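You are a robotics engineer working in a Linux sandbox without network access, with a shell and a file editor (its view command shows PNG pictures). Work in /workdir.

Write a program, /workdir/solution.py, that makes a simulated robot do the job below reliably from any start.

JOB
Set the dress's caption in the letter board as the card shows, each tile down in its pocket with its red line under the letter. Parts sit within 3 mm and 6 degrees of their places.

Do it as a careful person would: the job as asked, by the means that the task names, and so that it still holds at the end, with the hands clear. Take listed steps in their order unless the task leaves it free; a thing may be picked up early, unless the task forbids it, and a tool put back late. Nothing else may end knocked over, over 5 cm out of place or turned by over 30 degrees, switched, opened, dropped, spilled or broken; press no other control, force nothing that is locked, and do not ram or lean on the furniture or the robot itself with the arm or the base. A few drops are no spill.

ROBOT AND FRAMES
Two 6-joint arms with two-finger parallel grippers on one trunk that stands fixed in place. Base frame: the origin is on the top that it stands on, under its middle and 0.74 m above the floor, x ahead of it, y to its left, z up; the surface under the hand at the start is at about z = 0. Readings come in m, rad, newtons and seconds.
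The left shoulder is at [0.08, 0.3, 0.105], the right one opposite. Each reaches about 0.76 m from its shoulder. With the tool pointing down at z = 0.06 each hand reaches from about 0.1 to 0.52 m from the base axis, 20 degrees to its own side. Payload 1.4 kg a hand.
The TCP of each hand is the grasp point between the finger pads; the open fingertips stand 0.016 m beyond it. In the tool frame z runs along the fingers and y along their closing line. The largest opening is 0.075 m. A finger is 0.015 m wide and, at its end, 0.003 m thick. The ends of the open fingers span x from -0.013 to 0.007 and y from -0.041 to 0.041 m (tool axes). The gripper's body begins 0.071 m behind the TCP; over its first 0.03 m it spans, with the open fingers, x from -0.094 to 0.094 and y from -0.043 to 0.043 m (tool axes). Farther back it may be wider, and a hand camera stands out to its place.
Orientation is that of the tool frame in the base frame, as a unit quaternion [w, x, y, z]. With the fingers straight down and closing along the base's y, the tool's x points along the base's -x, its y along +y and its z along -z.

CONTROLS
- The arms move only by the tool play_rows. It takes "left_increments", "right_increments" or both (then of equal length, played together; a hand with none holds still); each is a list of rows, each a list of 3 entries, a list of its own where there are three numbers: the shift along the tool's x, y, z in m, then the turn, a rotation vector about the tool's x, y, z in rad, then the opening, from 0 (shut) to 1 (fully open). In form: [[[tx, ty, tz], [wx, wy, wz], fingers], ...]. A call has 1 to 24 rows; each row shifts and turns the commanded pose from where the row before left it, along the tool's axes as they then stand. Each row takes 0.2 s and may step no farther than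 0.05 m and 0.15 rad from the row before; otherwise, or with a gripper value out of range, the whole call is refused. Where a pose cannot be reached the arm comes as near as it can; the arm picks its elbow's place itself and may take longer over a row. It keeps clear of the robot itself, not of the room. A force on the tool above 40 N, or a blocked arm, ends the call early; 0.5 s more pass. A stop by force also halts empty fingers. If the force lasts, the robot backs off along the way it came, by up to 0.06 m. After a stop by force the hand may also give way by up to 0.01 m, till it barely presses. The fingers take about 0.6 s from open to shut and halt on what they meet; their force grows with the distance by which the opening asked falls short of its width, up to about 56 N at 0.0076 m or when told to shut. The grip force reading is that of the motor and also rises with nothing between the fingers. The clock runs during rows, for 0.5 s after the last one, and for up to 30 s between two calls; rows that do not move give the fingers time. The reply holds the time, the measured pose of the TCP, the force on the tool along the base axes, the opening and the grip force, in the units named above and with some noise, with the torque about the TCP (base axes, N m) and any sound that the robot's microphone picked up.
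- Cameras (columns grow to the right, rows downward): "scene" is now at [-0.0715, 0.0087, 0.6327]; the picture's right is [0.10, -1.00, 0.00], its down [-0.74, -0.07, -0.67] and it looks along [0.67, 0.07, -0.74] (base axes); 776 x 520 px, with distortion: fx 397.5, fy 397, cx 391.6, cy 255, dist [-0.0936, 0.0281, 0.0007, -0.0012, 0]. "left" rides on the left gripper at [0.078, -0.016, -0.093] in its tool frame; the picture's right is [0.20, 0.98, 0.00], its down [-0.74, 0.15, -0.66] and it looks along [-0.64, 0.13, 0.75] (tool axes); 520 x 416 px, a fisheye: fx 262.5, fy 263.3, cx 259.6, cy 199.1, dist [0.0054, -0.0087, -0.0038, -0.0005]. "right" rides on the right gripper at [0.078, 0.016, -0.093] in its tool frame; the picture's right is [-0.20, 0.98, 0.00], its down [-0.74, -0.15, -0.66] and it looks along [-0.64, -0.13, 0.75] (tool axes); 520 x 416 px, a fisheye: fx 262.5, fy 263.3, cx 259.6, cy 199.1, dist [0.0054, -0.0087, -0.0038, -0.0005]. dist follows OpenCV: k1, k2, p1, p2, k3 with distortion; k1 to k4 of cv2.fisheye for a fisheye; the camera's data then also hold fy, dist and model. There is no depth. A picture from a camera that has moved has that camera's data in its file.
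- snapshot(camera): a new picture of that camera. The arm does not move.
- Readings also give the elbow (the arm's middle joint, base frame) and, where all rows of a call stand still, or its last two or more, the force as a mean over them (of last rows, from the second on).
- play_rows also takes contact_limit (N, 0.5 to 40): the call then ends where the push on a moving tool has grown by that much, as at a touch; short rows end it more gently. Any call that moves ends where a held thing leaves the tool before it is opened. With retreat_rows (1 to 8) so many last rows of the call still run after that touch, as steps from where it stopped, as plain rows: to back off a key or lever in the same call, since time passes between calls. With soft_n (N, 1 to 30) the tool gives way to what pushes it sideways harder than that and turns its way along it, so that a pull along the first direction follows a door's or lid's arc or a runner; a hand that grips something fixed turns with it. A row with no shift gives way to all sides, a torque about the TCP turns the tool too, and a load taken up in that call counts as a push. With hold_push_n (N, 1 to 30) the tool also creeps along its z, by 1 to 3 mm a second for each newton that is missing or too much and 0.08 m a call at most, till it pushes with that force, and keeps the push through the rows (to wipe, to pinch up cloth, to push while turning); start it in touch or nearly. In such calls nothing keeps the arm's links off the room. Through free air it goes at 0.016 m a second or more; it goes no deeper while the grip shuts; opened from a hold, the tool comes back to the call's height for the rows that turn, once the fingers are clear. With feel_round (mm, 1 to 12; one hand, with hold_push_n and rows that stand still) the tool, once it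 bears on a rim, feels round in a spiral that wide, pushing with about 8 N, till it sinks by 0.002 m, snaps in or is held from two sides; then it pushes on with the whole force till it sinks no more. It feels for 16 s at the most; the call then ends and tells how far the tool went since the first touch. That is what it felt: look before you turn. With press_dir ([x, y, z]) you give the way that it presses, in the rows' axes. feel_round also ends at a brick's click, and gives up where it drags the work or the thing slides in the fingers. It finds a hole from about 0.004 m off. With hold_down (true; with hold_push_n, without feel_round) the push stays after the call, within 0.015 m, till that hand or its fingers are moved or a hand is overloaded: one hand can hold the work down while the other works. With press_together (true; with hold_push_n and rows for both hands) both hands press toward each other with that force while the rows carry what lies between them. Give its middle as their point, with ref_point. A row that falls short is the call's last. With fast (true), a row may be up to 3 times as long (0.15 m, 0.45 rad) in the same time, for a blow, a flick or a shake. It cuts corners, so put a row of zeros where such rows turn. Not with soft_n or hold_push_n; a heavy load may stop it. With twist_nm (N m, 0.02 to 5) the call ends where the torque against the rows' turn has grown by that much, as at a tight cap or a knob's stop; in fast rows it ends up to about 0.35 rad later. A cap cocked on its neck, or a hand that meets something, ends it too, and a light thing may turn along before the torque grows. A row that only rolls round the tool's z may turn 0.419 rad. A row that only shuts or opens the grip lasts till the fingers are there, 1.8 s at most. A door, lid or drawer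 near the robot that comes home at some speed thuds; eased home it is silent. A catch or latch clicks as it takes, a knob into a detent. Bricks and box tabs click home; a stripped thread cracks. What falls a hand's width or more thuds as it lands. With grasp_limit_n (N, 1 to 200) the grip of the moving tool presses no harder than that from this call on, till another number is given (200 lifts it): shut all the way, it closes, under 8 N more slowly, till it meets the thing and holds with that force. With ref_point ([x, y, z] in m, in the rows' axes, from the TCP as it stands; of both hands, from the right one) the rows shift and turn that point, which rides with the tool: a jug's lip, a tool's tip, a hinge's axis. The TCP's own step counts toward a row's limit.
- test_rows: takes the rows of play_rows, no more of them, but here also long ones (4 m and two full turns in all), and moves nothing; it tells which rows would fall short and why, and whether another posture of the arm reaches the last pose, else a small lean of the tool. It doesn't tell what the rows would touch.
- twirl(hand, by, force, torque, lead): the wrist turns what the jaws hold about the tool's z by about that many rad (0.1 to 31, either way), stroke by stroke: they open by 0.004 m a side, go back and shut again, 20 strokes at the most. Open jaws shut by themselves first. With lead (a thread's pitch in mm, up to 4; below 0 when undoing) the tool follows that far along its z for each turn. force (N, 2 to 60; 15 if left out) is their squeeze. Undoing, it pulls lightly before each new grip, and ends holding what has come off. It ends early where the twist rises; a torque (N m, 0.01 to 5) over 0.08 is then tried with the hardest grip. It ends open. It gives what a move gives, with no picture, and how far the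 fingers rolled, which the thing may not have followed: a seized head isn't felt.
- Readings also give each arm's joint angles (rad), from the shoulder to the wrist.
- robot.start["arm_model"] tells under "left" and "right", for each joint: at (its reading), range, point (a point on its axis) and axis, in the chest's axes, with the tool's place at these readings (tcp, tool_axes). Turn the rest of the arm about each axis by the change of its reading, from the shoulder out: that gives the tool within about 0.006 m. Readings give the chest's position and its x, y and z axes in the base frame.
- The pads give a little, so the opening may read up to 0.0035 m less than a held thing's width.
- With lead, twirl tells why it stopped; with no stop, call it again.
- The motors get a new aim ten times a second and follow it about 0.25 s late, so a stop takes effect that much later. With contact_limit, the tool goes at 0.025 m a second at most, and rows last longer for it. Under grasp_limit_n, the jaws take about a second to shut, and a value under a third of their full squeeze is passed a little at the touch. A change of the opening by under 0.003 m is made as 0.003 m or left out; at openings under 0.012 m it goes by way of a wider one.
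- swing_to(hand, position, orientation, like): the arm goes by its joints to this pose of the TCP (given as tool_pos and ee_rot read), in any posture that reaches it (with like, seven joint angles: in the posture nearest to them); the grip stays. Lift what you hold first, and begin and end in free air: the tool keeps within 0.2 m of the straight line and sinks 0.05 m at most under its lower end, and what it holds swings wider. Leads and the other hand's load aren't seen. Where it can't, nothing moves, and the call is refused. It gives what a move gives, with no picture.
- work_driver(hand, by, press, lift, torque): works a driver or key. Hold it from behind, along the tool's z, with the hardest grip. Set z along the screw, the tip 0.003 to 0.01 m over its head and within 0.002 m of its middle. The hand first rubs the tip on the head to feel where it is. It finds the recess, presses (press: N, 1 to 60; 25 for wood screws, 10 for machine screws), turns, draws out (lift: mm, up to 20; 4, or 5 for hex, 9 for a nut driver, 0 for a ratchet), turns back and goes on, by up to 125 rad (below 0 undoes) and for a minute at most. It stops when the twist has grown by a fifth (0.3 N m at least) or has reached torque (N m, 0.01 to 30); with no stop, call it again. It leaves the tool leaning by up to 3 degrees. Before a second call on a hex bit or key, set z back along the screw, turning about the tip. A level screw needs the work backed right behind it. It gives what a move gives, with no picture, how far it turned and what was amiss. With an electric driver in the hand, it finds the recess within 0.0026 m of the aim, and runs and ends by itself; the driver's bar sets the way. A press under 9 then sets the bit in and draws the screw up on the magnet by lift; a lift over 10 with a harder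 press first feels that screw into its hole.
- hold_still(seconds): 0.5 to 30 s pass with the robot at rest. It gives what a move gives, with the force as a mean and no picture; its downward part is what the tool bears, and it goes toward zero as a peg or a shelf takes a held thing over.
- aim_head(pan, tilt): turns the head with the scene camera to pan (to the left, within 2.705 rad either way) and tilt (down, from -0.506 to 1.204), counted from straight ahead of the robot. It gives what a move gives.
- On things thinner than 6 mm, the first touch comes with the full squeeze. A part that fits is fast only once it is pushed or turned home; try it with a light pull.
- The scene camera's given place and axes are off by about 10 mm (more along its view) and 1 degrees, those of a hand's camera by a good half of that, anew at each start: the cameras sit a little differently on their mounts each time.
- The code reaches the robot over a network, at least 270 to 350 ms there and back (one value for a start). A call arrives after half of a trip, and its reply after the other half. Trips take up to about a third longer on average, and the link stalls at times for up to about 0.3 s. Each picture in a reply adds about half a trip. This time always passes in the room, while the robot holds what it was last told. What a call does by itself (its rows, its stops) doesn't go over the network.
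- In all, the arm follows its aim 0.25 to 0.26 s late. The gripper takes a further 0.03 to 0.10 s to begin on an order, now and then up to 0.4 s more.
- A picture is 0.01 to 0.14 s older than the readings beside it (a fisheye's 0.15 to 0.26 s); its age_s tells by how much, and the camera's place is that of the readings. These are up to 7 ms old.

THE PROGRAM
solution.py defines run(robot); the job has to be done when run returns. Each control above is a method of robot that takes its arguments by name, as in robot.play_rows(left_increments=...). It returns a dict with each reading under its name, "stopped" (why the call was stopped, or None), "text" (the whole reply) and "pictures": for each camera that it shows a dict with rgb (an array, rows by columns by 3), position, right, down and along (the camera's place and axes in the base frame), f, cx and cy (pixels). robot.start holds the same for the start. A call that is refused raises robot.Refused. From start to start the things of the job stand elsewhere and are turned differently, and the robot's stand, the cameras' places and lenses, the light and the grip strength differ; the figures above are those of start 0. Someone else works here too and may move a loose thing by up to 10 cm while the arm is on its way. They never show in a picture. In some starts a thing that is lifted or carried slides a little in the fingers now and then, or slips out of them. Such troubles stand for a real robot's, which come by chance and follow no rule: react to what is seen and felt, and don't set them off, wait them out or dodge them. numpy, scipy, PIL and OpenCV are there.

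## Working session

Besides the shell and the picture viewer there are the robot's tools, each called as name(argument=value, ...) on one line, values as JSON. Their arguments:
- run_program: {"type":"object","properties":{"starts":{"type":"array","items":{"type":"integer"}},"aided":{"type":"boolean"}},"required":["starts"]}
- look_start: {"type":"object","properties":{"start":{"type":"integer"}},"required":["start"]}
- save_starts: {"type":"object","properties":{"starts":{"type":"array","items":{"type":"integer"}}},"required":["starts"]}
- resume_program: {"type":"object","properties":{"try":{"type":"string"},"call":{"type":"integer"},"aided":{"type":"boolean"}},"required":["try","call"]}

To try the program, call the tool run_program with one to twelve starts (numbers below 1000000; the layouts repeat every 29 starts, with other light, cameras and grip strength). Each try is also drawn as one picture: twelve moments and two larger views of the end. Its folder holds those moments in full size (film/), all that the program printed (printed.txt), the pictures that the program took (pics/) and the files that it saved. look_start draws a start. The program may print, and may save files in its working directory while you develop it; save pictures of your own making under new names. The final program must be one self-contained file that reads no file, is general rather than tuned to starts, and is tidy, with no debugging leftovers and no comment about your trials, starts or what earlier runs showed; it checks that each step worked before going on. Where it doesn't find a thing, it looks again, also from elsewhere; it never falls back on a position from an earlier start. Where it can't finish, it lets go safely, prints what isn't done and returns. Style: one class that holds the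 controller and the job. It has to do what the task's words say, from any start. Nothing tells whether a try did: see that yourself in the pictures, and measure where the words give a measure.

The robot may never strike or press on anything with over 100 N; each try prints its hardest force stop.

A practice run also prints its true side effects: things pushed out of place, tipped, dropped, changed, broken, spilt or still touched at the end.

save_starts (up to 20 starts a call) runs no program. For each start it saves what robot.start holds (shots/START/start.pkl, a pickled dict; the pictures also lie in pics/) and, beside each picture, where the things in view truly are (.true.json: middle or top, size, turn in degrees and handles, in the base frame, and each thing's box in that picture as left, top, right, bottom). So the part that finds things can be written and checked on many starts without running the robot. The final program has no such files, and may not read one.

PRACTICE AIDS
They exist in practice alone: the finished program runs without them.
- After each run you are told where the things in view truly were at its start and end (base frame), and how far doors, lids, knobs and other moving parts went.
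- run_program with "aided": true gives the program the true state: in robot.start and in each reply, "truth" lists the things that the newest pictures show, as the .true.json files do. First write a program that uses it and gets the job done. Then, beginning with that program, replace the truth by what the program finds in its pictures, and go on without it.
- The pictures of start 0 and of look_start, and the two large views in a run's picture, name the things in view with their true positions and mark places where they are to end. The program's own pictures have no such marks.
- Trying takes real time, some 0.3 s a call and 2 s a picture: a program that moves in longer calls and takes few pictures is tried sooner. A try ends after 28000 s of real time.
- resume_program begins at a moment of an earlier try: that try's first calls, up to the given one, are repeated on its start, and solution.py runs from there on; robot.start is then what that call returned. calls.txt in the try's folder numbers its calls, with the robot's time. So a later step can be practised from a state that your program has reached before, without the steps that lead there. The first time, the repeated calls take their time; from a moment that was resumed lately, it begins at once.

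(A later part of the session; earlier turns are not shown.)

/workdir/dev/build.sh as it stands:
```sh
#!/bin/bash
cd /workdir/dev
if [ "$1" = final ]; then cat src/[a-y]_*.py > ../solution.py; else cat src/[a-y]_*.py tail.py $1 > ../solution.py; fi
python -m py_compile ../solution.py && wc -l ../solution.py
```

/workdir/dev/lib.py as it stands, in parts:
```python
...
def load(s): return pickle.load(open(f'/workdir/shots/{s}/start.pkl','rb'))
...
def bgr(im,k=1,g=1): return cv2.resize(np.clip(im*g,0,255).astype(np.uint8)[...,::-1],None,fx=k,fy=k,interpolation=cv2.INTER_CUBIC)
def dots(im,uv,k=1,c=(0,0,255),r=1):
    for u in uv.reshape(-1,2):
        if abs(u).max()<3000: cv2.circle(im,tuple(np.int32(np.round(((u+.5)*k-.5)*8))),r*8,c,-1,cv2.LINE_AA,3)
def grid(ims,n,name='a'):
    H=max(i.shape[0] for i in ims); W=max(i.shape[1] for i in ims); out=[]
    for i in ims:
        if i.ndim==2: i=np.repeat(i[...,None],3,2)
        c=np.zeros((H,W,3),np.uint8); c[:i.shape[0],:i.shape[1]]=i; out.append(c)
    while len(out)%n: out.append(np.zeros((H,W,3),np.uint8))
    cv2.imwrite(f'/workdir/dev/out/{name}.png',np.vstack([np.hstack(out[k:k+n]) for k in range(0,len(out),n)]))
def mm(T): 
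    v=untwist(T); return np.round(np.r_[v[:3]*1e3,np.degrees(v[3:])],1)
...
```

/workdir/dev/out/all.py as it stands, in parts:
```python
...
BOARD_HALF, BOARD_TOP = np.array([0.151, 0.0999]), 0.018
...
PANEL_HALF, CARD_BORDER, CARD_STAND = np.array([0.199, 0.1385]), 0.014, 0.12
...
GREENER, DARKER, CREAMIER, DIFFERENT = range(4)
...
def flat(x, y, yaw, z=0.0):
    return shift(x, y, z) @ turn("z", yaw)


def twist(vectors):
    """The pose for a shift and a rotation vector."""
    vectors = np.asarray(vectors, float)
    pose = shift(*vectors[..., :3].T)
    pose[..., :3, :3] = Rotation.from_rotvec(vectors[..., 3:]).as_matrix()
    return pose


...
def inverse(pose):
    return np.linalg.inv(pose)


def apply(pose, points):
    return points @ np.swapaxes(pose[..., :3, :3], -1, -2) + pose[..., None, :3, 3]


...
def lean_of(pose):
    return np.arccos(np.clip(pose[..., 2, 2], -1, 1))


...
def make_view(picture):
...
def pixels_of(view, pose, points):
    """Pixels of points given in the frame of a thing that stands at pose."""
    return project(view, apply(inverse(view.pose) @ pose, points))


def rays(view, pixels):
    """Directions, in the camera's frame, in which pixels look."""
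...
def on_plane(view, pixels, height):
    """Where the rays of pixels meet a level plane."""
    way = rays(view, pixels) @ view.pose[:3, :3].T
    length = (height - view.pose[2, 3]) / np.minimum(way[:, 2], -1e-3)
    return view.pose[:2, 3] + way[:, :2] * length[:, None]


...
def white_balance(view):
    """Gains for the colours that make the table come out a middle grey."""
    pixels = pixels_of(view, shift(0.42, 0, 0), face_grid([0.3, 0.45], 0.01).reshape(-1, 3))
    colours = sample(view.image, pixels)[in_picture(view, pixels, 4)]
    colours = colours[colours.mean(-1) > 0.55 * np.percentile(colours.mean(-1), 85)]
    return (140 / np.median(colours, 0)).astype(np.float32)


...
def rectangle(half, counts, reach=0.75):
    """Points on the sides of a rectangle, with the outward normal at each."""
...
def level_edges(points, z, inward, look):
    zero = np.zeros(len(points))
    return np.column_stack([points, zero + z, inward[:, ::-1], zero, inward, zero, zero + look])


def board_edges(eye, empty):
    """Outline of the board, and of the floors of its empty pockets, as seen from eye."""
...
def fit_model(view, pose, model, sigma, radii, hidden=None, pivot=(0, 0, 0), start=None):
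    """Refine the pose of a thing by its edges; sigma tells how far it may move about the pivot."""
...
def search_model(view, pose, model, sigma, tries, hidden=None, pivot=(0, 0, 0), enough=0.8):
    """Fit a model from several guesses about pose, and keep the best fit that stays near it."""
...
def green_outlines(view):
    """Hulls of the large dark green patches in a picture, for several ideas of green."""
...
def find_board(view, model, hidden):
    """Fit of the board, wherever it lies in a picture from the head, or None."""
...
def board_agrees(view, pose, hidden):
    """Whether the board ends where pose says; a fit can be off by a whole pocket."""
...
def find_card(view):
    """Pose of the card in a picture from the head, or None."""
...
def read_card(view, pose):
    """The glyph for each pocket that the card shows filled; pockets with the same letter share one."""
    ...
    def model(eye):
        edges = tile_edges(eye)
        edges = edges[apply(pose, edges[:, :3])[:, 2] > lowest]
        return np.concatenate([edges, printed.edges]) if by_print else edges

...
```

View /workdir/dev/out/a.png

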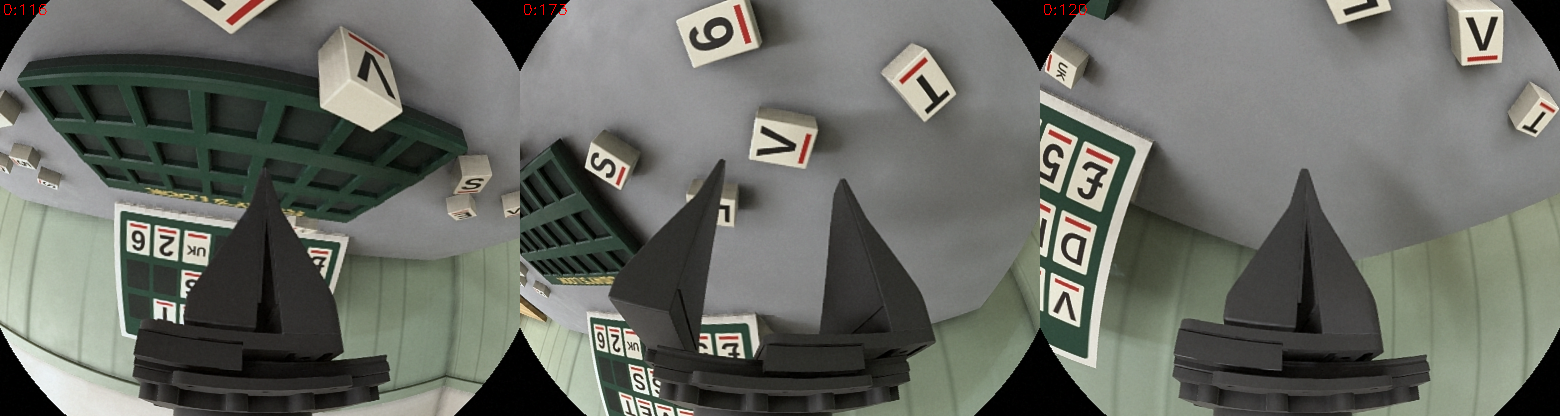

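```bash
cd /workdir/dev; ./build.sh
```

```text
1778 ../solution.py
```

run_program(starts=[82,83,91,157,132,135,92,66,118,80])

```text
start 82: the program ran to its end; ended at 1435 s after 653 calls; force stops 0; side effects: none; picture: runs/033_start82/film.png
truly, at the start (base frame, m): letter board middle [0.412, 0.044, 0.01], turned -92.0 degrees; letter tile middle [0.517, 0.427, 0.01], turned -119.0 degrees; letter tile middle [0.234, -0.217, 0.01], turned 78.0 degrees; letter tile middle [0.659, -0.272, 0.01], turned -142.0 degrees; letter tile middle [0.41, 0.268, 0.01], turned 58.0 degrees; letter tile middle [0.338, -0.149, 0.01], turned 166.0 degrees; letter tile middle [0.266, 0.225, 0.01], turned -61.0 degrees; letter tile middle [0.252, 0.116, 0.01], turned -30.0 degrees; letter tile middle [0.514, 0.248, 0.01], turned -174.0 degrees; letter tile middle [0.514, 0.318, 0.01], turned 165.0 degrees; letter tile middle [0.378, 0.401, 0.01], turned 73.0 degrees; letter tile middle [0.575, -0.048, 0.01], turned -72.0 degrees; letter tile middle [0.24, 0.03, 0.01], turned 54.0 degrees; letter tile middle [0.542, -0.161, 0.01], turned -179.0 degrees; letter tile middle [0.595, -0.124, 0.01], turned -155.0 degrees; letter tile middle [0.137, 0.228, 0.01], turned 30.0 degrees
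truly, at the end (base frame, m): letter board middle [0.412, 0.044, 0.01], turned -92.0 degrees; letter tile middle [0.465, 0.169, 0.022], turned -92.0 degrees; letter tile middle [0.403, 0.086, 0.022], turned -92.0 degrees; letter tile middle [0.463, 0.085, 0.022], turned -91.0 degrees; letter tile middle [0.462, 0.042, 0.022], turned -92.0 degrees; letter tile middle [0.461, 0.001, 0.022], turned -92.0 degrees; letter tile middle [0.458, -0.042, 0.022], turned -92.0 degrees; letter tile middle [0.405, 0.17, 0.022], turned -91.0 degrees; letter tile middle [0.404, 0.128, 0.022], turned -92.0 degrees; letter tile middle [0.464, 0.126, 0.022], turned -92.0 degrees; letter tile middle [0.4, 0.002, 0.022], turned -92.0 degrees; letter tile middle [0.401, 0.044, 0.022], turned -91.0 degrees; letter tile middle [0.346, 0.172, 0.022], turned -91.0 degrees; letter tile middle [0.344, 0.13, 0.022], turned -92.0 degrees; letter tile middle [0.342, 0.087, 0.022], turned -92.0 degrees; letter tile middle [0.341, 0.004, 0.022], turned -92.0 degrees
filled 17 calls 653 cpu 93 wall 1147 {'head': 5, 'survey': 1, 'pick': 19, 'in': 17, 'nopick': 4, 'text': 4, 'barred': 2, 'down': 2, 'inspect': 1}

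start 83: the program ran to its end; ended at 1393 s after 638 calls; force stops 0; side effects: none; picture: runs/033_start83/film.png
truly, at the start (base frame, m): letter board middle [0.393, 0.014, 0.01], turned 6.0 degrees; letter tile middle [0.507, 0.343, 0.01], turned -3.0 degrees; letter tile middle [0.582, -0.213, 0.01], turned 55.0 degrees; letter tile middle [0.429, -0.182, 0.01], turned 21.0 degrees; letter tile middle [0.587, 0.171, 0.01], turned 176.0 degrees; letter tile middle [0.498, -0.207, 0.01], turned -17.0 degrees; letter tile middle [0.157, 0.227, 0.01], turned -139.0 degrees; letter tile middle [0.384, 0.193, 0.01], turned -153.0 degrees; letter tile middle [0.44, 0.36, 0.01], turned 56.0 degrees; letter tile middle [0.45, 0.185, 0.01], turned 84.0 degrees; letter tile middle [0.431, 0.267, 0.01], turned -80.0 degrees; letter tile middle [0.202, -0.322, 0.01], turned 82.0 degrees; letter tile middle [0.377, -0.356, 0.01], turned 134.0 degrees; letter tile middle [0.335, -0.461, 0.01], turned 100.0 degrees; letter tile middle [0.547, -0.298, 0.01], turned -18.0 degrees; letter tile middle [0.364, 0.269, 0.01], turned 154.0 degrees
truly, at the end (base frame, m): letter board middle [0.393, 0.014, 0.01], turned 6.0 degrees; letter tile middle [0.388, 0.063, 0.022], turned 6.0 degrees; letter tile middle [0.304, 0.055, 0.022], turned 7.0 degrees; letter tile middle [0.345, 0.059, 0.022], turned 6.0 degrees; letter tile middle [0.263, 0.05, 0.022], turned 6.0 degrees; letter tile middle [0.352, -0.001, 0.022], turned 6.0 degrees; letter tile middle [0.471, 0.072, 0.022], turned 6.0 degrees; letter tile middle [0.268, -0.009, 0.022], turned 6.0 degrees; letter tile middle [0.31, -0.005, 0.022], turned 6.0 degrees; letter tile middle [0.429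, 0.068, 0.022], turned 6.0 degrees; letter tile middle [0.435, 0.008, 0.022], turned 6.0 degrees; letter tile middle [0.393, 0.004, 0.022], turned 6.0 degrees; letter tile middle [0.275, -0.068, 0.022], turned 6.0 degrees; letter tile middle [0.317, -0.064, 0.022], turned 6.0 degrees; letter tile middle [0.358, -0.061, 0.022], turned 6.0 degrees; letter tile middle [0.441, -0.052, 0.022], turned 6.0 degrees
filled 17 calls 637 cpu 68 wall 1109 {'head': 2, 'survey': 1, 'pick': 19, 'down': 2, 'in': 17, 'rest': 1, 'text': 2, 'refused': 1, 'mishap': 2, 'nopick': 1, 'inspect': 1}

start 91: the program ran to its end; ended at 1400 s after 654 calls; force stops 0; side effects: none; picture: runs/033_start91/film.png
truly, at the start (base frame, m): letter board middle [0.435, -0.03, 0.01], turned 0.0 degrees; letter tile middle [0.303, 0.34, 0.01], turned 145.0 degrees; letter tile middle [0.557, -0.269, 0.01], turned -21.0 degrees; letter tile middle [0.141, -0.241, 0.01], turned 22.0 degrees; letter tile middle [0.414, 0.23, 0.01], turned -150.0 degrees; letter tile middle [0.434, -0.181, 0.01], turned 23.0 degrees; letter tile middle [0.329, 0.238, 0.01], turned 79.0 degrees; letter tile middle [0.484, 0.327, 0.01], turned 75.0 degrees; letter tile middle [0.542, 0.125, 0.01], turned 73.0 degrees; letter tile middle [0.245, 0.157, 0.01], turned 141.0 degrees; letter tile middle [0.58, 0.217, 0.01], turned -17.0 degrees; letter tile middle [0.36, -0.305, 0.01], turned -43.0 degrees; letter tile middle [0.497, -0.348, 0.01], turned -88.0 degrees; letter tile middle [0.218, -0.309, 0.01], turned -74.0 degrees; letter tile middle [0.584, -0.203, 0.01], turned 48.0 degrees; letter tile middle [0.43, 0.15, 0.01], turned 118.0 degrees
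truly, at the end (base frame, m): letter board middle [0.435, -0.03, 0.01], turned 0.0 degrees; letter tile middle [0.435, 0.02, 0.022], turned 0.0 degrees; letter tile middle [0.477, 0.019, 0.022], turned 1.0 degrees; letter tile middle [0.393, 0.02, 0.022], turned 0.0 degrees; letter tile middle [0.31, 0.02, 0.022], turned 0.0 degrees; letter tile middle [0.393, -0.04, 0.022], turned 0.0 degrees; letter tile middle [0.519, 0.02, 0.022], turned 0.0 degrees; letter tile middle [0.309, -0.04, 0.022], turned 0.0 degrees; letter tile middle [0.351, -0.041, 0.022], turned 0.0 degrees; letter tile middle [0.351, 0.02, 0.022], turned 0.0 degrees; letter tile middle [0.435, -0.04, 0.022], turned 0.0 degrees; letter tile middle [0.477, -0.04, 0.022], turned 0.0 degrees; letter tile middle [0.309, -0.1, 0.022], turned 0.0 degrees; letter tile middle [0.393, -0.1, 0.022], turned 0.0 degrees; letter tile middle [0.351, -0.101, 0.022], turned 0.0 degrees; letter tile middle [0.476, -0.1, 0.022], turned 0.0 degrees
filled 17 calls 654 cpu 74 wall 1112 {'head': 1, 'survey': 2, 'pick': 21, 'in': 17, 'down': 4, 'lose': 1, 'nopick': 1, 'inspect': 1}

start 157: the program ran to its end; ended at 1708 s after 747 calls; force stops 0; side effects: none; picture: runs/033_start157/film.png
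truly, at the start (base frame, m): letter board middle [0.522, 0.049, 0.01], turned -92.0 degrees; letter tile middle [0.682, 0.402, 0.01], turned -143.0 degrees; letter tile middle [0.411, -0.154, 0.01], turned -109.0 degrees; letter tile middle [0.39, -0.235, 0.01], turned -61.0 degrees; letter tile middle [0.681, 0.193, 0.01], turned 41.0 degrees; letter tile middle [0.689, -0.031, 0.01], turned -158.0 degrees; letter tile middle [0.466, 0.375, 0.01], turned -62.0 degrees; letter tile middle [0.325, 0.35, 0.01], turned -119.0 degrees; letter tile middle [0.366, 0.121, 0.01], turned 81.0 degrees; letter tile middle [0.364, 0.046, 0.01], turned 174.0 degrees; letter tile middle [0.577, 0.289, 0.01], turned 150.0 degrees; letter tile middle [0.289, -0.147, 0.01], turned 130.0 degrees; letter tile middle [0.295, -0.021, 0.01], turned -169.0 degrees; letter tile middle [0.505, -0.199, 0.01], turned 142.0 degrees; letter tile middle [0.682, -0.227, 0.01], turned 71.0 degrees; letter tile middle [0.687, 0.306, 0.01], turned 23.0 degrees
truly, at the end (base frame, m): letter board middle [0.522, 0.049, 0.01], turned -92.0 degrees; letter tile middle [0.572, 0.048, 0.022], turned -92.0 degrees; letter tile middle [0.575, 0.131, 0.022], turned -92.0 degrees; letter tile middle [0.573, 0.089, 0.022], turned -92.0 degrees; letter tile middle [0.575, 0.173, 0.022], turned -92.0 degrees; letter tile middle [0.513, 0.092, 0.022], turned -92.0 degrees; letter tile middle [0.569, -0.037, 0.022], turned -92.0 degrees; letter tile middle [0.516, 0.175, 0.022], turned -91.0 degrees; letter tile middle [0.515, 0.134, 0.022], turned -92.0 degrees; letter tile middle [0.57, 0.005, 0.022], turned -92.0 degrees; letter tile middle [0.512, 0.049, 0.022], turned -91.0 degrees; letter tile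 middle [0.51, 0.008, 0.022], turned -92.0 degrees; letter tile middle [0.456, 0.178, 0.022], turned -91.0 degrees; letter tile middle [0.453, 0.093, 0.022], turned -92.0 degrees; letter tile middle [0.455, 0.135, 0.022], turned -92.0 degrees; letter tile middle [0.451, 0.009, 0.022], turned -92.0 degrees
filled 17 calls 747 cpu 96 wall 1318 {'head': 2, 'survey': 1, 'drag': 1, 'lose': 1, 'pick': 25, 'in': 17, 'down': 8, 'noalign': 1, 'unfit': 2, 'inspect': 1}

start 132: the program ran to its end; ended at 1677 s after 746 calls; force stops 0; side effects: none; picture: runs/033_start132/film.png
truly, at the start (base frame, m): letter board middle [0.543, -0.016, 0.01], turned -178.0 degrees; letter tile middle [0.314, 0.334, 0.01], turned -105.0 degrees; letter tile middle [0.596, -0.383, 0.01], turned -131.0 degrees; letter tile middle [0.282, -0.211, 0.01], turned 115.0 degrees; letter tile middle [0.473, 0.35, 0.01], turned -107.0 degrees; letter tile middle [0.531, -0.361, 0.01], turned 30.0 degrees; letter tile middle [0.447, 0.143, 0.01], turned 161.0 degrees; letter tile middle [0.308, -0.018, 0.01], turned 117.0 degrees; letter tile middle [0.769, 0.309, 0.01], turned -172.0 degrees; letter tile middle [0.277, 0.214, 0.01], turned -167.0 degrees; letter tile middle [0.292, 0.148, 0.01], turned -109.0 degrees; letter tile middle [0.664, -0.285, 0.01], turned 76.0 degrees; letter tile middle [0.399, -0.197, 0.01], turned -140.0 degrees; letter tile middle [0.523, -0.26, 0.01], turned 143.0 degrees; letter tile middle [0.479, -0.196, 0.01], turned 175.0 degrees; letter tile middle [0.472, 0.263, 0.01], turned -27.0 degrees
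truly, at the end (base frame, m): letter board middle [0.518, -0.013, 0.01], turned -178.0 degrees; letter tile middle [0.646, -0.059, 0.022], turned -177.0 degrees; letter tile middle [0.604, -0.06, 0.022], turned -178.0 degrees; letter tile middle [0.562, -0.062, 0.022], turned -178.0 degrees; letter tile middle [0.52, -0.063, 0.022], turned -179.0 degrees; letter tile middle [0.478, -0.064, 0.022], turned -178.0 degrees; letter tile middle [0.436, -0.066, 0.022], turned -179.0 degrees; letter tile middle [0.644, 0.001, 0.022], turned -178.0 degrees; letter tile middle [0.602, -0.001, 0.022], turned -178.0 degrees; letter tile middle [0.56, -0.002, 0.022], turned -179.0 degrees; letter tile middle [0.518, -0.003, 0.022], turned -178.0 degrees; letter tile middle [0.477, -0.005, 0.022], turned -178.0 degrees; letter tile middle [0.642, 0.061, 0.022], turned -178.0 degrees; letter tile middle [0.558, 0.058, 0.022], turned -177.0 degrees; letter tile middle [0.6, 0.059, 0.022], turned -179.0 degrees; letter tile middle [0.474, 0.055, 0.022], turned -178.0 degrees
filled 17 calls 746 cpu 87 wall 1282 {'head': 2, 'rest': 1, 'survey': 1, 'pull': 1, 'drag': 1, 'lose': 1, 'pick': 21, 'in': 17, 'down': 4, 'inspect': 1}

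start 135: the program ran to its end; ended at 1619 s after 704 calls; force stops 0; side effects: none; picture: runs/033_start135/film.png
truly, at the start (base frame, m): letter board middle [0.53, 0.05, 0.01], turned -90.0 degrees; letter tile middle [0.529, 0.303, 0.01], turned -46.0 degrees; letter tile middle [0.393, -0.358, 0.01], turned -101.0 degrees; letter tile middle [0.597, -0.172, 0.01], turned -107.0 degrees; letter tile middle [0.396, 0.001, 0.01], turned -87.0 degrees; letter tile middle [0.271, -0.005, 0.01], turned -11.0 degrees; letter tile middle [0.418, 0.239, 0.01], turned -176.0 degrees; letter tile middle [0.313, 0.391, 0.01], turned -114.0 degrees; letter tile middle [0.359, 0.238, 0.01], turned -171.0 degrees; letter tile middle [0.348, 0.1, 0.01], turned 62.0 degrees; letter tile middle [0.409, 0.335, 0.01], turned -102.0 degrees; letter tile middle [0.322, -0.163, 0.01], turned 101.0 degrees; letter tile middle [0.714, -0.154, 0.01], turned 44.0 degrees; letter tile middle [0.478, -0.325, 0.01], turned 116.0 degrees; letter tile middle [0.462, -0.188, 0.01], turned -86.0 degrees; letter tile middle [0.595, 0.361, 0.01], turned 26.0 degrees
truly, at the end (base frame, m): letter board middle [0.53, 0.05, 0.01], turned -90.0 degrees; letter tile middle [0.579, 0.05, 0.022], turned -90.0 degrees; letter tile middle [0.58, 0.008, 0.022], turned -90.0 degrees; letter tile middle [0.58, 0.092, 0.022], turned -90.0 degrees; letter tile middle [0.58, 0.176, 0.022], turned -90.0 degrees; letter tile middle [0.52, 0.092, 0.022], turned -90.0 degrees; letter tile middle [0.58, -0.034, 0.022], turned -90.0 degrees; letter tile middle [0.52, 0.176, 0.022], turned -90.0 degrees; letter tile middle [0.519, 0.134, 0.022], turned -90.0 degrees; letter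 tile middle [0.579, 0.134, 0.022], turned -90.0 degrees; letter tile middle [0.52, 0.008, 0.022], turned -90.0 degrees; letter tile middle [0.52, 0.05, 0.022], turned -90.0 degrees; letter tile middle [0.459, 0.175, 0.022], turned -90.0 degrees; letter tile middle [0.46, 0.134, 0.022], turned -90.0 degrees; letter tile middle [0.46, 0.092, 0.022], turned -90.0 degrees; letter tile middle [0.46, 0.008, 0.022], turned -90.0 degrees
filled 17 calls 704 cpu 83 wall 1246 {'head': 1, 'survey': 1, 'pick': 24, 'in': 17, 'down': 7, 'rest': 1, 'inspect': 1}

start 92: the program ran to its end; ended at 1902 s after 854 calls; force stops 0; side effects: none; picture: runs/033_start92/film.png
truly, at the start (base frame, m): letter board middle [0.536, -0.051, 0.01], turned -90.0 degrees; letter tile middle [0.638, 0.298, 0.01], turned 100.0 degrees; letter tile middle [0.578, -0.306, 0.01], turned 149.0 degrees; letter tile middle [0.419, -0.324, 0.01], turned -135.0 degrees; letter tile middle [0.437, 0.268, 0.01], turned -173.0 degrees; letter tile middle [0.476, -0.255, 0.01], turned 26.0 degrees; letter tile middle [0.388, 0.327, 0.01], turned 58.0 degrees; letter tile middle [0.407, 0.158, 0.01], turned 163.0 degrees; letter tile middle [0.582, 0.22, 0.01], turned 40.0 degrees; letter tile middle [0.327, -0.033, 0.01], turned -135.0 degrees; letter tile middle [0.257, 0.112, 0.01], turned -62.0 degrees; letter tile middle [0.675, -0.296, 0.01], turned -119.0 degrees; letter tile middle [0.378, -0.207, 0.01], turned 149.0 degrees; letter tile middle [0.508, -0.466, 0.01], turned -81.0 degrees; letter tile middle [0.23, -0.345, 0.01], turned 128.0 degrees; letter tile middle [0.33, 0.216, 0.01], turned 38.0 degrees
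truly, at the end (base frame, m): letter board middle [0.536, -0.051, 0.01], turned -90.0 degrees; letter tile middle [0.586, 0.076, 0.022], turned -90.0 degrees; letter tile middle [0.526, -0.009, 0.022], turned -90.0 degrees; letter tile middle [0.586, -0.008, 0.022], turned -89.0 degrees; letter tile middle [0.586, -0.05, 0.022], turned -90.0 degrees; letter tile middle [0.586, -0.092, 0.022], turned -90.0 degrees; letter tile middle [0.587, -0.134, 0.022], turned -90.0 degrees; letter tile middle [0.526, 0.075, 0.022], turned -89.0 degrees; letter tile middle [0.526, 0.033, 0.022], turned -90.0 degrees; letter tile middle [0.586, 0.033, 0.022], turned -90.0 degrees; letter tile middle [0.526, -0.051, 0.022], turned -91.0 degrees; letter tile middle [0.527, -0.092, 0.022], turned -90.0 degrees; letter tile middle [0.466, 0.075, 0.022], turned -90.0 degrees; letter tile middle [0.467, -0.009, 0.022], turned -90.0 degrees; letter tile middle [0.466, 0.033, 0.022], turned -91.0 degrees; letter tile middle [0.467, -0.093, 0.022], turned -90.0 degrees
filled 17 calls 854 cpu 120 wall 1481 {'head': 2, 'survey': 2, 'pick': 29, 'in': 17, 'down': 12, 'lose': 2, 'notin': 4, 'nopick': 1, 'inspect': 1}

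start 66: the program ran to its end; ended at 58 s after 18 calls; force stops 0; side effects: none; picture: runs/033_start66/film.png
truly, at the start (base frame, m): letter board middle [0.548, 0.051, 0.01], turned 94.0 degrees; letter tile middle [0.279, 0.274, 0.01], turned -179.0 degrees; letter tile middle [0.523, -0.25, 0.01], turned 179.0 degrees; letter tile middle [0.542, -0.183, 0.01], turned 105.0 degrees; letter tile middle [0.424, 0.263, 0.01], turned 141.0 degrees; letter tile middle [0.323, 0.074, 0.01], turned 7.0 degrees; letter tile middle [0.289, 0.135, 0.01], turned -97.0 degrees; letter tile middle [0.37, 0.369, 0.01], turned 164.0 degrees; letter tile middle [0.377, -0.053, 0.01], turned -25.0 degrees; letter tile middle [0.213, 0.281, 0.01], turned -38.0 degrees; letter tile middle [0.477, 0.332, 0.01], turned 82.0 degrees; letter tile middle [0.706, -0.269, 0.01], turned 158.0 degrees; letter tile middle [0.247, -0.227, 0.01], turned 172.0 degrees; letter tile middle [0.41, -0.311, 0.01], turned 119.0 degrees; letter tile middle [0.256, -0.114, 0.01], turned 64.0 degrees; letter tile middle [0.496, 0.416, 0.01], turned 138.0 degrees
truly, at the end (base frame, m): letter board middle [0.548, 0.051, 0.01], turned 94.0 degrees; letter tile middle [0.279, 0.274, 0.01], turned -179.0 degrees; letter tile middle [0.523, -0.25, 0.01], turned 179.0 degrees; letter tile middle [0.542, -0.183, 0.01], turned 105.0 degrees; letter tile middle [0.424, 0.263, 0.01], turned 141.0 degrees; letter tile middle [0.323, 0.074, 0.01], turned 7.0 degrees; letter tile middle [0.289, 0.135, 0.01], turned -97.0 degrees; letter tile middle [0.37, 0.369, 0.01], turned 164.0 degrees; letter tile middle [0.377, -0.053, 0.01], turned -25.0 degrees; letter tile middle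 [0.213, 0.281, 0.01], turned -38.0 degrees; letter tile middle [0.477, 0.332, 0.01], turned 82.0 degrees; letter tile middle [0.706, -0.269, 0.01], turned 158.0 degrees; letter tile middle [0.247, -0.227, 0.01], turned 172.0 degrees; letter tile middle [0.41, -0.311, 0.01], turned 119.0 degrees; letter tile middle [0.256, -0.114, 0.01], turned 64.0 degrees; letter tile middle [0.496, 0.416, 0.01], turned 138.0 degrees
Stopped: the board or the card is not to be found
filled 0 calls 18 cpu 32 wall 76 {}

start 118: the program ran to its end; ended at 1393 s after 636 calls; force stops 0; side effects: none; picture: runs/033_start118/film.png
truly, at the start (base frame, m): letter board middle [0.492, 0.04, 0.01], turned -87.0 degrees; letter tile middle [0.46, 0.456, 0.01], turned -113.0 degrees; letter tile middle [0.346, -0.17, 0.01], turned -31.0 degrees; letter tile middle [0.453, -0.168, 0.01], turned -133.0 degrees; letter tile middle [0.421, 0.245, 0.01], turned -12.0 degrees; letter tile middle [0.333, -0.073, 0.01], turned -79.0 degrees; letter tile middle [0.26, 0.346, 0.01], turned -117.0 degrees; letter tile middle [0.19, 0.21, 0.01], turned 63.0 degrees; letter tile middle [0.248, 0.112, 0.01], turned -156.0 degrees; letter tile middle [0.554, 0.355, 0.01], turned -113.0 degrees; letter tile middle [0.339, 0.124, 0.01], turned 154.0 degrees; letter tile middle [0.314, -0.004, 0.01], turned -142.0 degrees; letter tile middle [0.619, -0.227, 0.01], turned -163.0 degrees; letter tile middle [0.35, -0.304, 0.01], turned 94.0 degrees; letter tile middle [0.436, -0.344, 0.01], turned 98.0 degrees; letter tile middle [0.629, 0.389, 0.01], turned 56.0 degrees
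truly, at the end (base frame, m): letter board middle [0.492, 0.04, 0.01], turned -87.0 degrees; letter tile middle [0.535, 0.169, 0.022], turned -86.0 degrees; letter tile middle [0.48, 0.082, 0.022], turned -87.0 degrees; letter tile middle [0.539, 0.085, 0.022], turned -87.0 degrees; letter tile middle [0.541, 0.043, 0.022], turned -87.0 degrees; letter tile middle [0.544, 0.002, 0.022], turned -87.0 degrees; letter tile middle [0.546, -0.041, 0.022], turned -87.0 degrees; letter tile middle [0.476, 0.166, 0.022], turned -87.0 degrees; letter tile middle [0.478, 0.124, 0.022], turned -87.0 degrees; letter tile middle [0.538, 0.127, 0.022], turned -87.0 degrees; letter tile middle [0.482, 0.04, 0.022], turned -87.0 degrees; letter tile middle [0.484, -0.002, 0.022], turned -86.0 degrees; letter tile middle [0.415, 0.163, 0.022], turned -87.0 degrees; letter tile middle [0.418, 0.12, 0.022], turned -87.0 degrees; letter tile middle [0.419, 0.079, 0.022], turned -87.0 degrees; letter tile middle [0.424, -0.005, 0.022], turned -87.0 degrees
filled 17 calls 636 cpu 77 wall 1111 {'head': 1, 'survey': 2, 'stop': 1, 'mishap': 1, 'unfit': 1, 'rest': 2, 'lose': 1, 'drop': 1, 'nopick': 1, 'pick': 18, 'in': 17, 'down': 1, 'inspect': 1}

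start 80: the program ran to its end; ended at 1533 s after 702 calls; force stops 0; side effects: none; picture: runs/033_start80/film.png
truly, at the start (base frame, m): letter board middle [0.436, 0.0, 0.01], turned 179.0 degrees; letter tile middle [0.432, 0.207, 0.01], turned 171.0 degrees; letter tile middle [0.451, -0.216, 0.01], turned 71.0 degrees; letter tile middle [0.368, -0.406, 0.01], turned -19.0 degrees; letter tile middle [0.354, 0.326, 0.01], turned 100.0 degrees; letter tile middle [0.464, -0.36, 0.01], turned -159.0 degrees; letter tile middle [0.539, 0.175, 0.01], turned -83.0 degrees; letter tile middle [0.368, 0.422, 0.01], turned 129.0 degrees; letter tile middle [0.21, 0.326, 0.01], turned -33.0 degrees; letter tile middle [0.63, -0.016, 0.01], turned 157.0 degrees; letter tile middle [0.567, 0.246, 0.01], turned -42.0 degrees; letter tile middle [0.252, -0.161, 0.01], turned -6.0 degrees; letter tile middle [0.495, -0.293, 0.01], turned -110.0 degrees; letter tile middle [0.54, -0.159, 0.01], turned 98.0 degrees; letter tile middle [0.565, -0.254, 0.01], turned 46.0 degrees; letter tile middle [0.378, 0.244, 0.01], turned 81.0 degrees
truly, at the end (base frame, m): letter board middle [0.436, 0.0, 0.01], turned 179.0 degrees; letter tile middle [0.56, -0.054, 0.022], turned 178.0 degrees; letter tile middle [0.478, 0.009, 0.022], turned 178.0 degrees; letter tile middle [0.476, -0.051, 0.022], turned 178.0 degrees; letter tile middle [0.434, -0.05, 0.022], turned 178.0 degrees; letter tile middle [0.519, -0.052, 0.022], turned 178.0 degrees; letter tile middle [0.35, -0.048, 0.022], turned 178.0 degrees; letter tile middle [0.561, 0.007, 0.022], turned 178.0 degrees; letter tile middle [0.519, 0.008, 0.022], turned 179.0 degrees; letter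 tile middle [0.392, -0.049, 0.022], turned 178.0 degrees; letter tile middle [0.436, 0.01, 0.022], turned 179.0 degrees; letter tile middle [0.395, 0.011, 0.022], turned 178.0 degrees; letter tile middle [0.563, 0.067, 0.022], turned 179.0 degrees; letter tile middle [0.522, 0.068, 0.022], turned 179.0 degrees; letter tile middle [0.479, 0.069, 0.022], turned 179.0 degrees; letter tile middle [0.395, 0.071, 0.022], turned 179.0 degrees
filled 17 calls 701 cpu 91 wall 1216 {'head': 1, 'survey': 1, 'pick': 22, 'in': 17, 'lose': 2, 'down': 5, 'nopick': 1, 'text': 3, 'refused': 1, 'mishap': 1, 'nogo': 1, 'unfit': 1, 'rest': 1, 'inspect': 1}
```

```bash
cd /workdir/dev; ls ../runs/033_start66/pics; cat > r19.py <<'E'
from lib import *
ims=[]
for f in sorted(glob.glob(f'/workdir/runs/{sys.argv[1]}/pics/*scene.json')):
    j=json.load(open(f)); j['rgb']=cv2.imread(f[:-4]+'png')[...,::-1]; v=make_view(j); g=white_balance(v); v.image*=g
    h=np.zeros(v.image.shape[:2],np.uint8); fit=find_board(v,lambda e:board_edges(e,np.arange(21)),h); c=find_card(v)
    print(os.path.basename(f),g,fit and (round(fit.share,2),fit.count,mm(fit.pose)),None if c is None else (mm(c),len(read_card(v,c))))
    ims.append(bgr(j['rgb']))
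grid(ims[1:3],2)
E
python r19.py 033_start66
```

```text
000_left.json
000_left.png
000_right.json
000_right.png
000_scene.json
000_scene.png
013_scene.json
013_scene.png
016_scene.json
016_scene.png
019_scene.json
019_scene.png
022_scene.json
022_scene.png
025_scene.json
025_scene.png
000_scene.json [0.989  1.0204 1.1101] None (array([774.1,  26.9, 147. ,  73.6, -56.3, -69.2]), 17)
013_scene.json [0.9933 1.0261 1.1126] None None
016_scene.json [0.979  1.0107 1.0945] None None
019_scene.json [0.9867 1.0198 1.1034] None None
022_scene.json [0.9864 1.0188 1.1032] None None
025_scene.json [1.0145 1.0469 1.1379] None (array([750.6,  25.5, 163.6,  46.5, -46.8, -80.8]), 17)
```

View /workdir/dev/out/a.png

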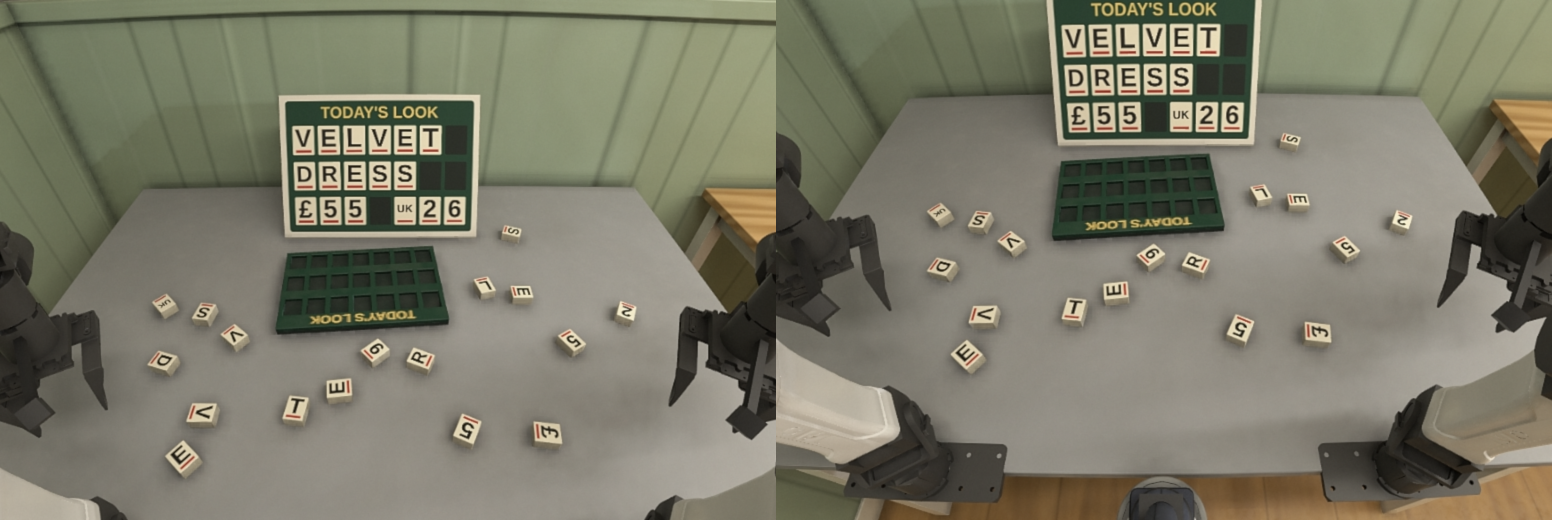

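```bash
cd /workdir/dev; cat > r20.py <<'E'
from lib import *
f=f'/workdir/runs/033_start66/pics/013_scene.json'
j=json.load(open(f)); print({k:j[k] for k in j if k not in('right','down')}); j['rgb']=cv2.imread(f[:-4]+'png')[...,::-1]; v=make_view(j); v.image*=white_balance(v)
h=np.zeros(v.image.shape[:2],np.uint8); model=lambda e:board_edges(e,np.arange(21)); im=bgr(v.image,3); n=0
for hull in green_outlines(v):
    centre, size, angle = cv2.minAreaRect(on_plane(v, hull, BOARD_TOP).astype(np.float32)); n+=1
    print(cv2.boundingRect(hull),np.round(centre,3),np.round(size,3))
    if np.abs(np.sort(size)[::-1] / (2 * BOARD_HALF) - 1).max() > 0.3: continue
    for flip in (0, np.pi):
        guess = flat(*centre, np.radians(angle) + flip + np.pi / 2 * (size[0] < size[1]))
        fit = search_model(v, guess, model, [0.008, 0.008, 0.004, 0.01, 0.01, 0.02], 4, h)
        print('   ',round(fit.share,2),fit.count,mm(fit.pose),board_agrees(v,fit.pose,h))
        if n<=2: dots(im,pixels_of(v,fit.pose,model((inverse(fit.pose)@v.pose)[:3,3])[:,:3]),3,(0,0,255) if flip else (0,255,255))
    if n>5: break
points, normals = rectangle(PANEL_HALF, (30, 30), 0.9); edges = level_edges(points, 0, -normals, DARKER)
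corners = np.array([[-1, 1, 0], [1, 1, 0], [1, -1, 0], [-1, -1, 0]]) * np.append(PANEL_HALF, 0)
for hull in list(green_outlines(v))[:4]:
    way = rays(v, hull)[:, :2]
    quad = np.array([way[np.argmax(way @ corner)] for corner in [(-1, -1), (1, -1), (1, 1), (-1, 1)]])
    solved, rotation, place = cv2.solvePnP(corners, quad, np.eye(3), None, flags=cv2.SOLVEPNP_IPPE)
    guess = v.pose @ twist(np.concatenate([place, rotation])[:, 0])
    fit = fit_model(v, guess, lambda eye: edges, [0.02] * 3 + [0.1] * 3, (8, 5, 3, 2)); print('card',round(fit.share,2),mm(fit.pose),lean_of(fit.pose),apply(fit.pose, corners[2:])[:, 2])
cv2.imwrite('out/a.png',im[250:1050,750:1550])
E
python r20.py
```

```text
{'position': [-0.0646, 0.0001, 0.6433], 'along': [0.7509, 0.0004, -0.6604], 'f': 435.9, 'cx': 391.6, 'cy': 255.0, 'fy': 435.3, 'dist': [-0.0936, 0.0281, 0.0007, -0.0012, 0], 'model': 'radial', 'age_s': 0.025}
(286, 101, 187, 130) [1.123 0.043] [0.779 0.687]
(276, 247, 172, 86) [0.555 0.062] [0.22  0.321]
    0.0 0 [554.9  61.9   0.    0.    0.   94.5] True
    0.0 0 [554.9  61.9   0.    0.    0.  -85.5] True
(290, 123, 154, 34) [1.204 0.083] [0.23  0.507]
(292, 159, 126, 34) [0.985 0.107] [0.174 0.362]
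    0.2 119 [977.5 105.7   0.6  -1.1  -1.7  90.3] False
    0.32 189 [998.1 103.4   2.3  -0.1  -0.1 -89.7] False
(392, 195, 76, 32) [ 0.816 -0.096] [0.132 0.192]
(293, 195, 75, 32) [0.816 0.156] [0.195 0.132]
(286, 101, 187, 130) [1.123 0.043] [0.779 0.687]
(276, 247, 172, 86) [0.555 0.062] [0.22  0.321]
    0.0 0 [554.5  61.8   0.    0.    0.   94.4] True
    0.0 0 [554.5  61.8   0.    0.    0.  -85.6] True
card 1.0 [758.1  26.6 171.6  46.3 -46.8 -80.9] 1.043465390203341 [0.0529 0.0508]
card 1.0 [ 700.3   76.3 -130.8    0.4   -0.6  -85.7] 0.011653196953163306 [-0.1318 -0.1329]
card 0.36 [1026.7   73.1  104.2   -9.2   12.   -84.2] 0.24052595676625868 [0.1284 0.1449]
card 0.51 [1174.8  135.9  -98.5  -12.9   12.   -90.1] 0.2764617106589568 [-0.0584 -0.0631]
```

View /workdir/dev/out/a.png

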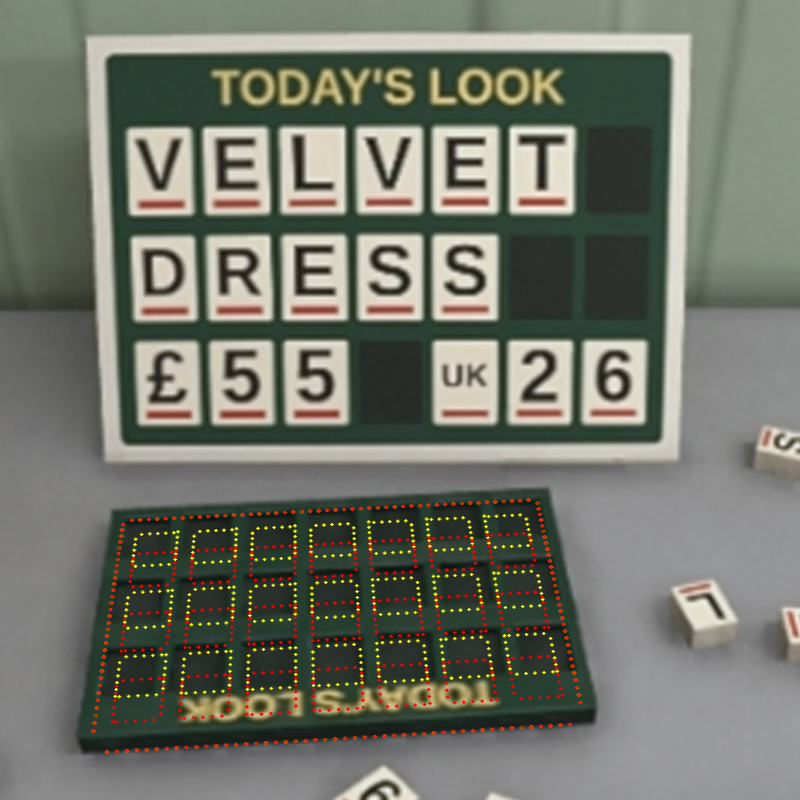

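```bash
cd /workdir; ls shots | sort -n | tr '\n' ' '; du -sh shots; df -h . | tail -1
```

```text
0 1 2 3 4 5 6 7 8 9 10 11 12 13 14 15 16 17 18 19 20 21 22 23 24 25 26 27 28 29 30 31 32 33 34 35 36 37 38 39 142M	shots
/dev/vda        252G  6.6G   75G   9% /
```

save_starts(starts=[1000,1001,1002,1003,1004,1005,1006,1007,1008,1009,1010,1011,1012,1013,1014,1015,1016,1017,1018,66])

```text
shots/1000: start.pkl, pics/000_scene.true.json, pics/000_right.true.json, pics/000_left.true.json
shots/1001: start.pkl, pics/000_scene.true.json, pics/000_right.true.json, pics/000_left.true.json
shots/1002: start.pkl, pics/000_scene.true.json, pics/000_right.true.json, pics/000_left.true.json
shots/1003: start.pkl, pics/000_scene.true.json, pics/000_right.true.json, pics/000_left.true.json
shots/1004: start.pkl, pics/000_scene.true.json, pics/000_right.true.json, pics/000_left.true.json
shots/1005: start.pkl, pics/000_scene.true.json, pics/000_right.true.json, pics/000_left.true.json
shots/1006: start.pkl, pics/000_scene.true.json, pics/000_right.true.json, pics/000_left.true.json
shots/1007: start.pkl, pics/000_scene.true.json, pics/000_right.true.json, pics/000_left.true.json
shots/1008: start.pkl, pics/000_scene.true.json, pics/000_right.true.json, pics/000_left.true.json
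shots/1009: start.pkl, pics/000_scene.true.json, pics/000_right.true.json, pics/000_left.true.json
shots/1010: start.pkl, pics/000_scene.true.json, pics/000_right.true.json, pics/000_left.true.json
shots/1011: start.pkl, pics/000_scene.true.json, pics/000_right.true.json, pics/000_left.true.json
shots/1012: start.pkl, pics/000_scene.true.json, pics/000_right.true.json, pics/000_left.true.json
shots/1013: start.pkl, pics/000_scene.true.json, pics/000_right.true.json, pics/000_left.true.json
shots/1014: start.pkl, pics/000_scene.true.json, pics/000_right.true.json, pics/000_left.true.json
shots/1015: start.pkl, pics/000_scene.true.json, pics/000_right.true.json, pics/000_left.true.json
shots/1016: start.pkl, pics/000_scene.true.json, pics/000_right.true.json, pics/000_left.true.json
shots/1017: start.pkl, pics/000_scene.true.json, pics/000_right.true.json, pics/000_left.true.json
shots/1018: start.pkl, pics/000_scene.true.json, pics/000_right.true.json, pics/000_left.true.json
shots/66: start.pkl, pics/000_scene.true.json, pics/000_right.true.json, pics/000_left.true.json
```

save_starts(starts=[1019,1020,1021,1022,1023,1024,1025,1026,1027,1028,1029,1030,1031,1032,1033,1034,1035,1036,1037,1038])

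```text
shots/1019: start.pkl, pics/000_scene.true.json, pics/000_right.true.json, pics/000_left.true.json
shots/1020: start.pkl, pics/000_scene.true.json, pics/000_right.true.json, pics/000_left.true.json
shots/1021: start.pkl, pics/000_scene.true.json, pics/000_right.true.json, pics/000_left.true.json
shots/1022: start.pkl, pics/000_scene.true.json, pics/000_right.true.json, pics/000_left.true.json
shots/1023: start.pkl, pics/000_scene.true.json, pics/000_right.true.json, pics/000_left.true.json
shots/1024: start.pkl, pics/000_scene.true.json, pics/000_right.true.json, pics/000_left.true.json
shots/1025: start.pkl, pics/000_scene.true.json, pics/000_right.true.json, pics/000_left.true.json
shots/1026: start.pkl, pics/000_scene.true.json, pics/000_right.true.json, pics/000_left.true.json
shots/1027: start.pkl, pics/000_scene.true.json, pics/000_right.true.json, pics/000_left.true.json
shots/1028: start.pkl, pics/000_scene.true.json, pics/000_right.true.json, pics/000_left.true.json
shots/1029: start.pkl, pics/000_scene.true.json, pics/000_right.true.json, pics/000_left.true.json
shots/1030: start.pkl, pics/000_scene.true.json, pics/000_right.true.json, pics/000_left.true.json
shots/1031: start.pkl, pics/000_scene.true.json, pics/000_right.true.json, pics/000_left.true.json
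shots/1032: start.pkl, pics/000_scene.true.json, pics/000_right.true.json, pics/000_left.true.json
shots/1033: start.pkl, pics/000_scene.true.json, pics/000_right.true.json, pics/000_left.true.json
shots/1034: start.pkl, pics/000_scene.true.json, pics/000_right.true.json, pics/000_left.true.json
shots/1035: start.pkl, pics/000_scene.true.json, pics/000_right.true.json, pics/000_left.true.json
shots/1036: start.pkl, pics/000_scene.true.json, pics/000_right.true.json, pics/000_left.true.json
shots/1037: start.pkl, pics/000_scene.true.json, pics/000_right.true.json, pics/000_left.true.json
shots/1038: start.pkl, pics/000_scene.true.json, pics/000_right.true.json, pics/000_left.true.json
```

save_starts(starts=[1039,1040,1041,1042,1043,1044,1045,1046,1047,1048,1049,1050,1051,1052,1053,1054,1055,1056,1057,1058])

```text
shots/1039: start.pkl, pics/000_scene.true.json, pics/000_right.true.json, pics/000_left.true.json
shots/1040: start.pkl, pics/000_scene.true.json, pics/000_right.true.json, pics/000_left.true.json
shots/1041: start.pkl, pics/000_scene.true.json, pics/000_right.true.json, pics/000_left.true.json
shots/1042: start.pkl, pics/000_scene.true.json, pics/000_right.true.json, pics/000_left.true.json
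shots/1043: start.pkl, pics/000_scene.true.json, pics/000_right.true.json, pics/000_left.true.json
shots/1044: start.pkl, pics/000_scene.true.json, pics/000_right.true.json, pics/000_left.true.json
shots/1045: start.pkl, pics/000_scene.true.json, pics/000_right.true.json, pics/000_left.true.json
shots/1046: start.pkl, pics/000_scene.true.json, pics/000_right.true.json, pics/000_left.true.json
shots/1047: start.pkl, pics/000_scene.true.json, pics/000_right.true.json, pics/000_left.true.json
shots/1048: start.pkl, pics/000_scene.true.json, pics/000_right.true.json, pics/000_left.true.json
shots/1049: start.pkl, pics/000_scene.true.json, pics/000_right.true.json, pics/000_left.true.json
shots/1050: start.pkl, pics/000_scene.true.json, pics/000_right.true.json, pics/000_left.true.json
shots/1051: start.pkl, pics/000_scene.true.json, pics/000_right.true.json, pics/000_left.true.json
shots/1052: start.pkl, pics/000_scene.true.json, pics/000_right.true.json, pics/000_left.true.json
shots/1053: start.pkl, pics/000_scene.true.json, pics/000_right.true.json, pics/000_left.true.json
shots/1054: start.pkl, pics/000_scene.true.json, pics/000_right.true.json, pics/000_left.true.json
shots/1055: start.pkl, pics/000_scene.true.json, pics/000_right.true.json, pics/000_left.true.json
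shots/1056: start.pkl, pics/000_scene.true.json, pics/000_right.true.json, pics/000_left.true.json
shots/1057: start.pkl, pics/000_scene.true.json, pics/000_right.true.json, pics/000_left.true.json
shots/1058: start.pkl, pics/000_scene.true.json, pics/000_right.true.json, pics/000_left.true.json
```

save_starts(starts=[1059,1060,1061,1062,1063,1064,1065,1066,1067,1068,1069,1070,1071,1072,1073,1074,1075,1076,1077,1078])

```text
shots/1059: start.pkl, pics/000_scene.true.json, pics/000_right.true.json, pics/000_left.true.json
shots/1060: start.pkl, pics/000_scene.true.json, pics/000_right.true.json, pics/000_left.true.json
shots/1061: start.pkl, pics/000_scene.true.json, pics/000_right.true.json, pics/000_left.true.json
shots/1062: start.pkl, pics/000_scene.true.json, pics/000_right.true.json, pics/000_left.true.json
shots/1063: start.pkl, pics/000_scene.true.json, pics/000_right.true.json, pics/000_left.true.json
shots/1064: start.pkl, pics/000_scene.true.json, pics/000_right.true.json, pics/000_left.true.json
shots/1065: start.pkl, pics/000_scene.true.json, pics/000_right.true.json, pics/000_left.true.json
shots/1066: start.pkl, pics/000_scene.true.json, pics/000_right.true.json, pics/000_left.true.json
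shots/1067: start.pkl, pics/000_scene.true.json, pics/000_right.true.json, pics/000_left.true.json
shots/1068: start.pkl, pics/000_scene.true.json, pics/000_right.true.json, pics/000_left.true.json
shots/1069: start.pkl, pics/000_scene.true.json, pics/000_right.true.json, pics/000_left.true.json
shots/1070: start.pkl, pics/000_scene.true.json, pics/000_right.true.json, pics/000_left.true.json
shots/1071: start.pkl, pics/000_scene.true.json, pics/000_right.true.json, pics/000_left.true.json
shots/1072: start.pkl, pics/000_scene.true.json, pics/000_right.true.json, pics/000_left.true.json
shots/1073: start.pkl, pics/000_scene.true.json, pics/000_right.true.json, pics/000_left.true.json
shots/1074: start.pkl, pics/000_scene.true.json, pics/000_right.true.json, pics/000_left.true.json
shots/1075: start.pkl, pics/000_scene.true.json, pics/000_right.true.json, pics/000_left.true.json
shots/1076: start.pkl, pics/000_scene.true.json, pics/000_right.true.json, pics/000_left.true.json
shots/1077: start.pkl, pics/000_scene.true.json, pics/000_right.true.json, pics/000_left.true.json
shots/1078: start.pkl, pics/000_scene.true.json, pics/000_right.true.json, pics/000_left.true.json
```

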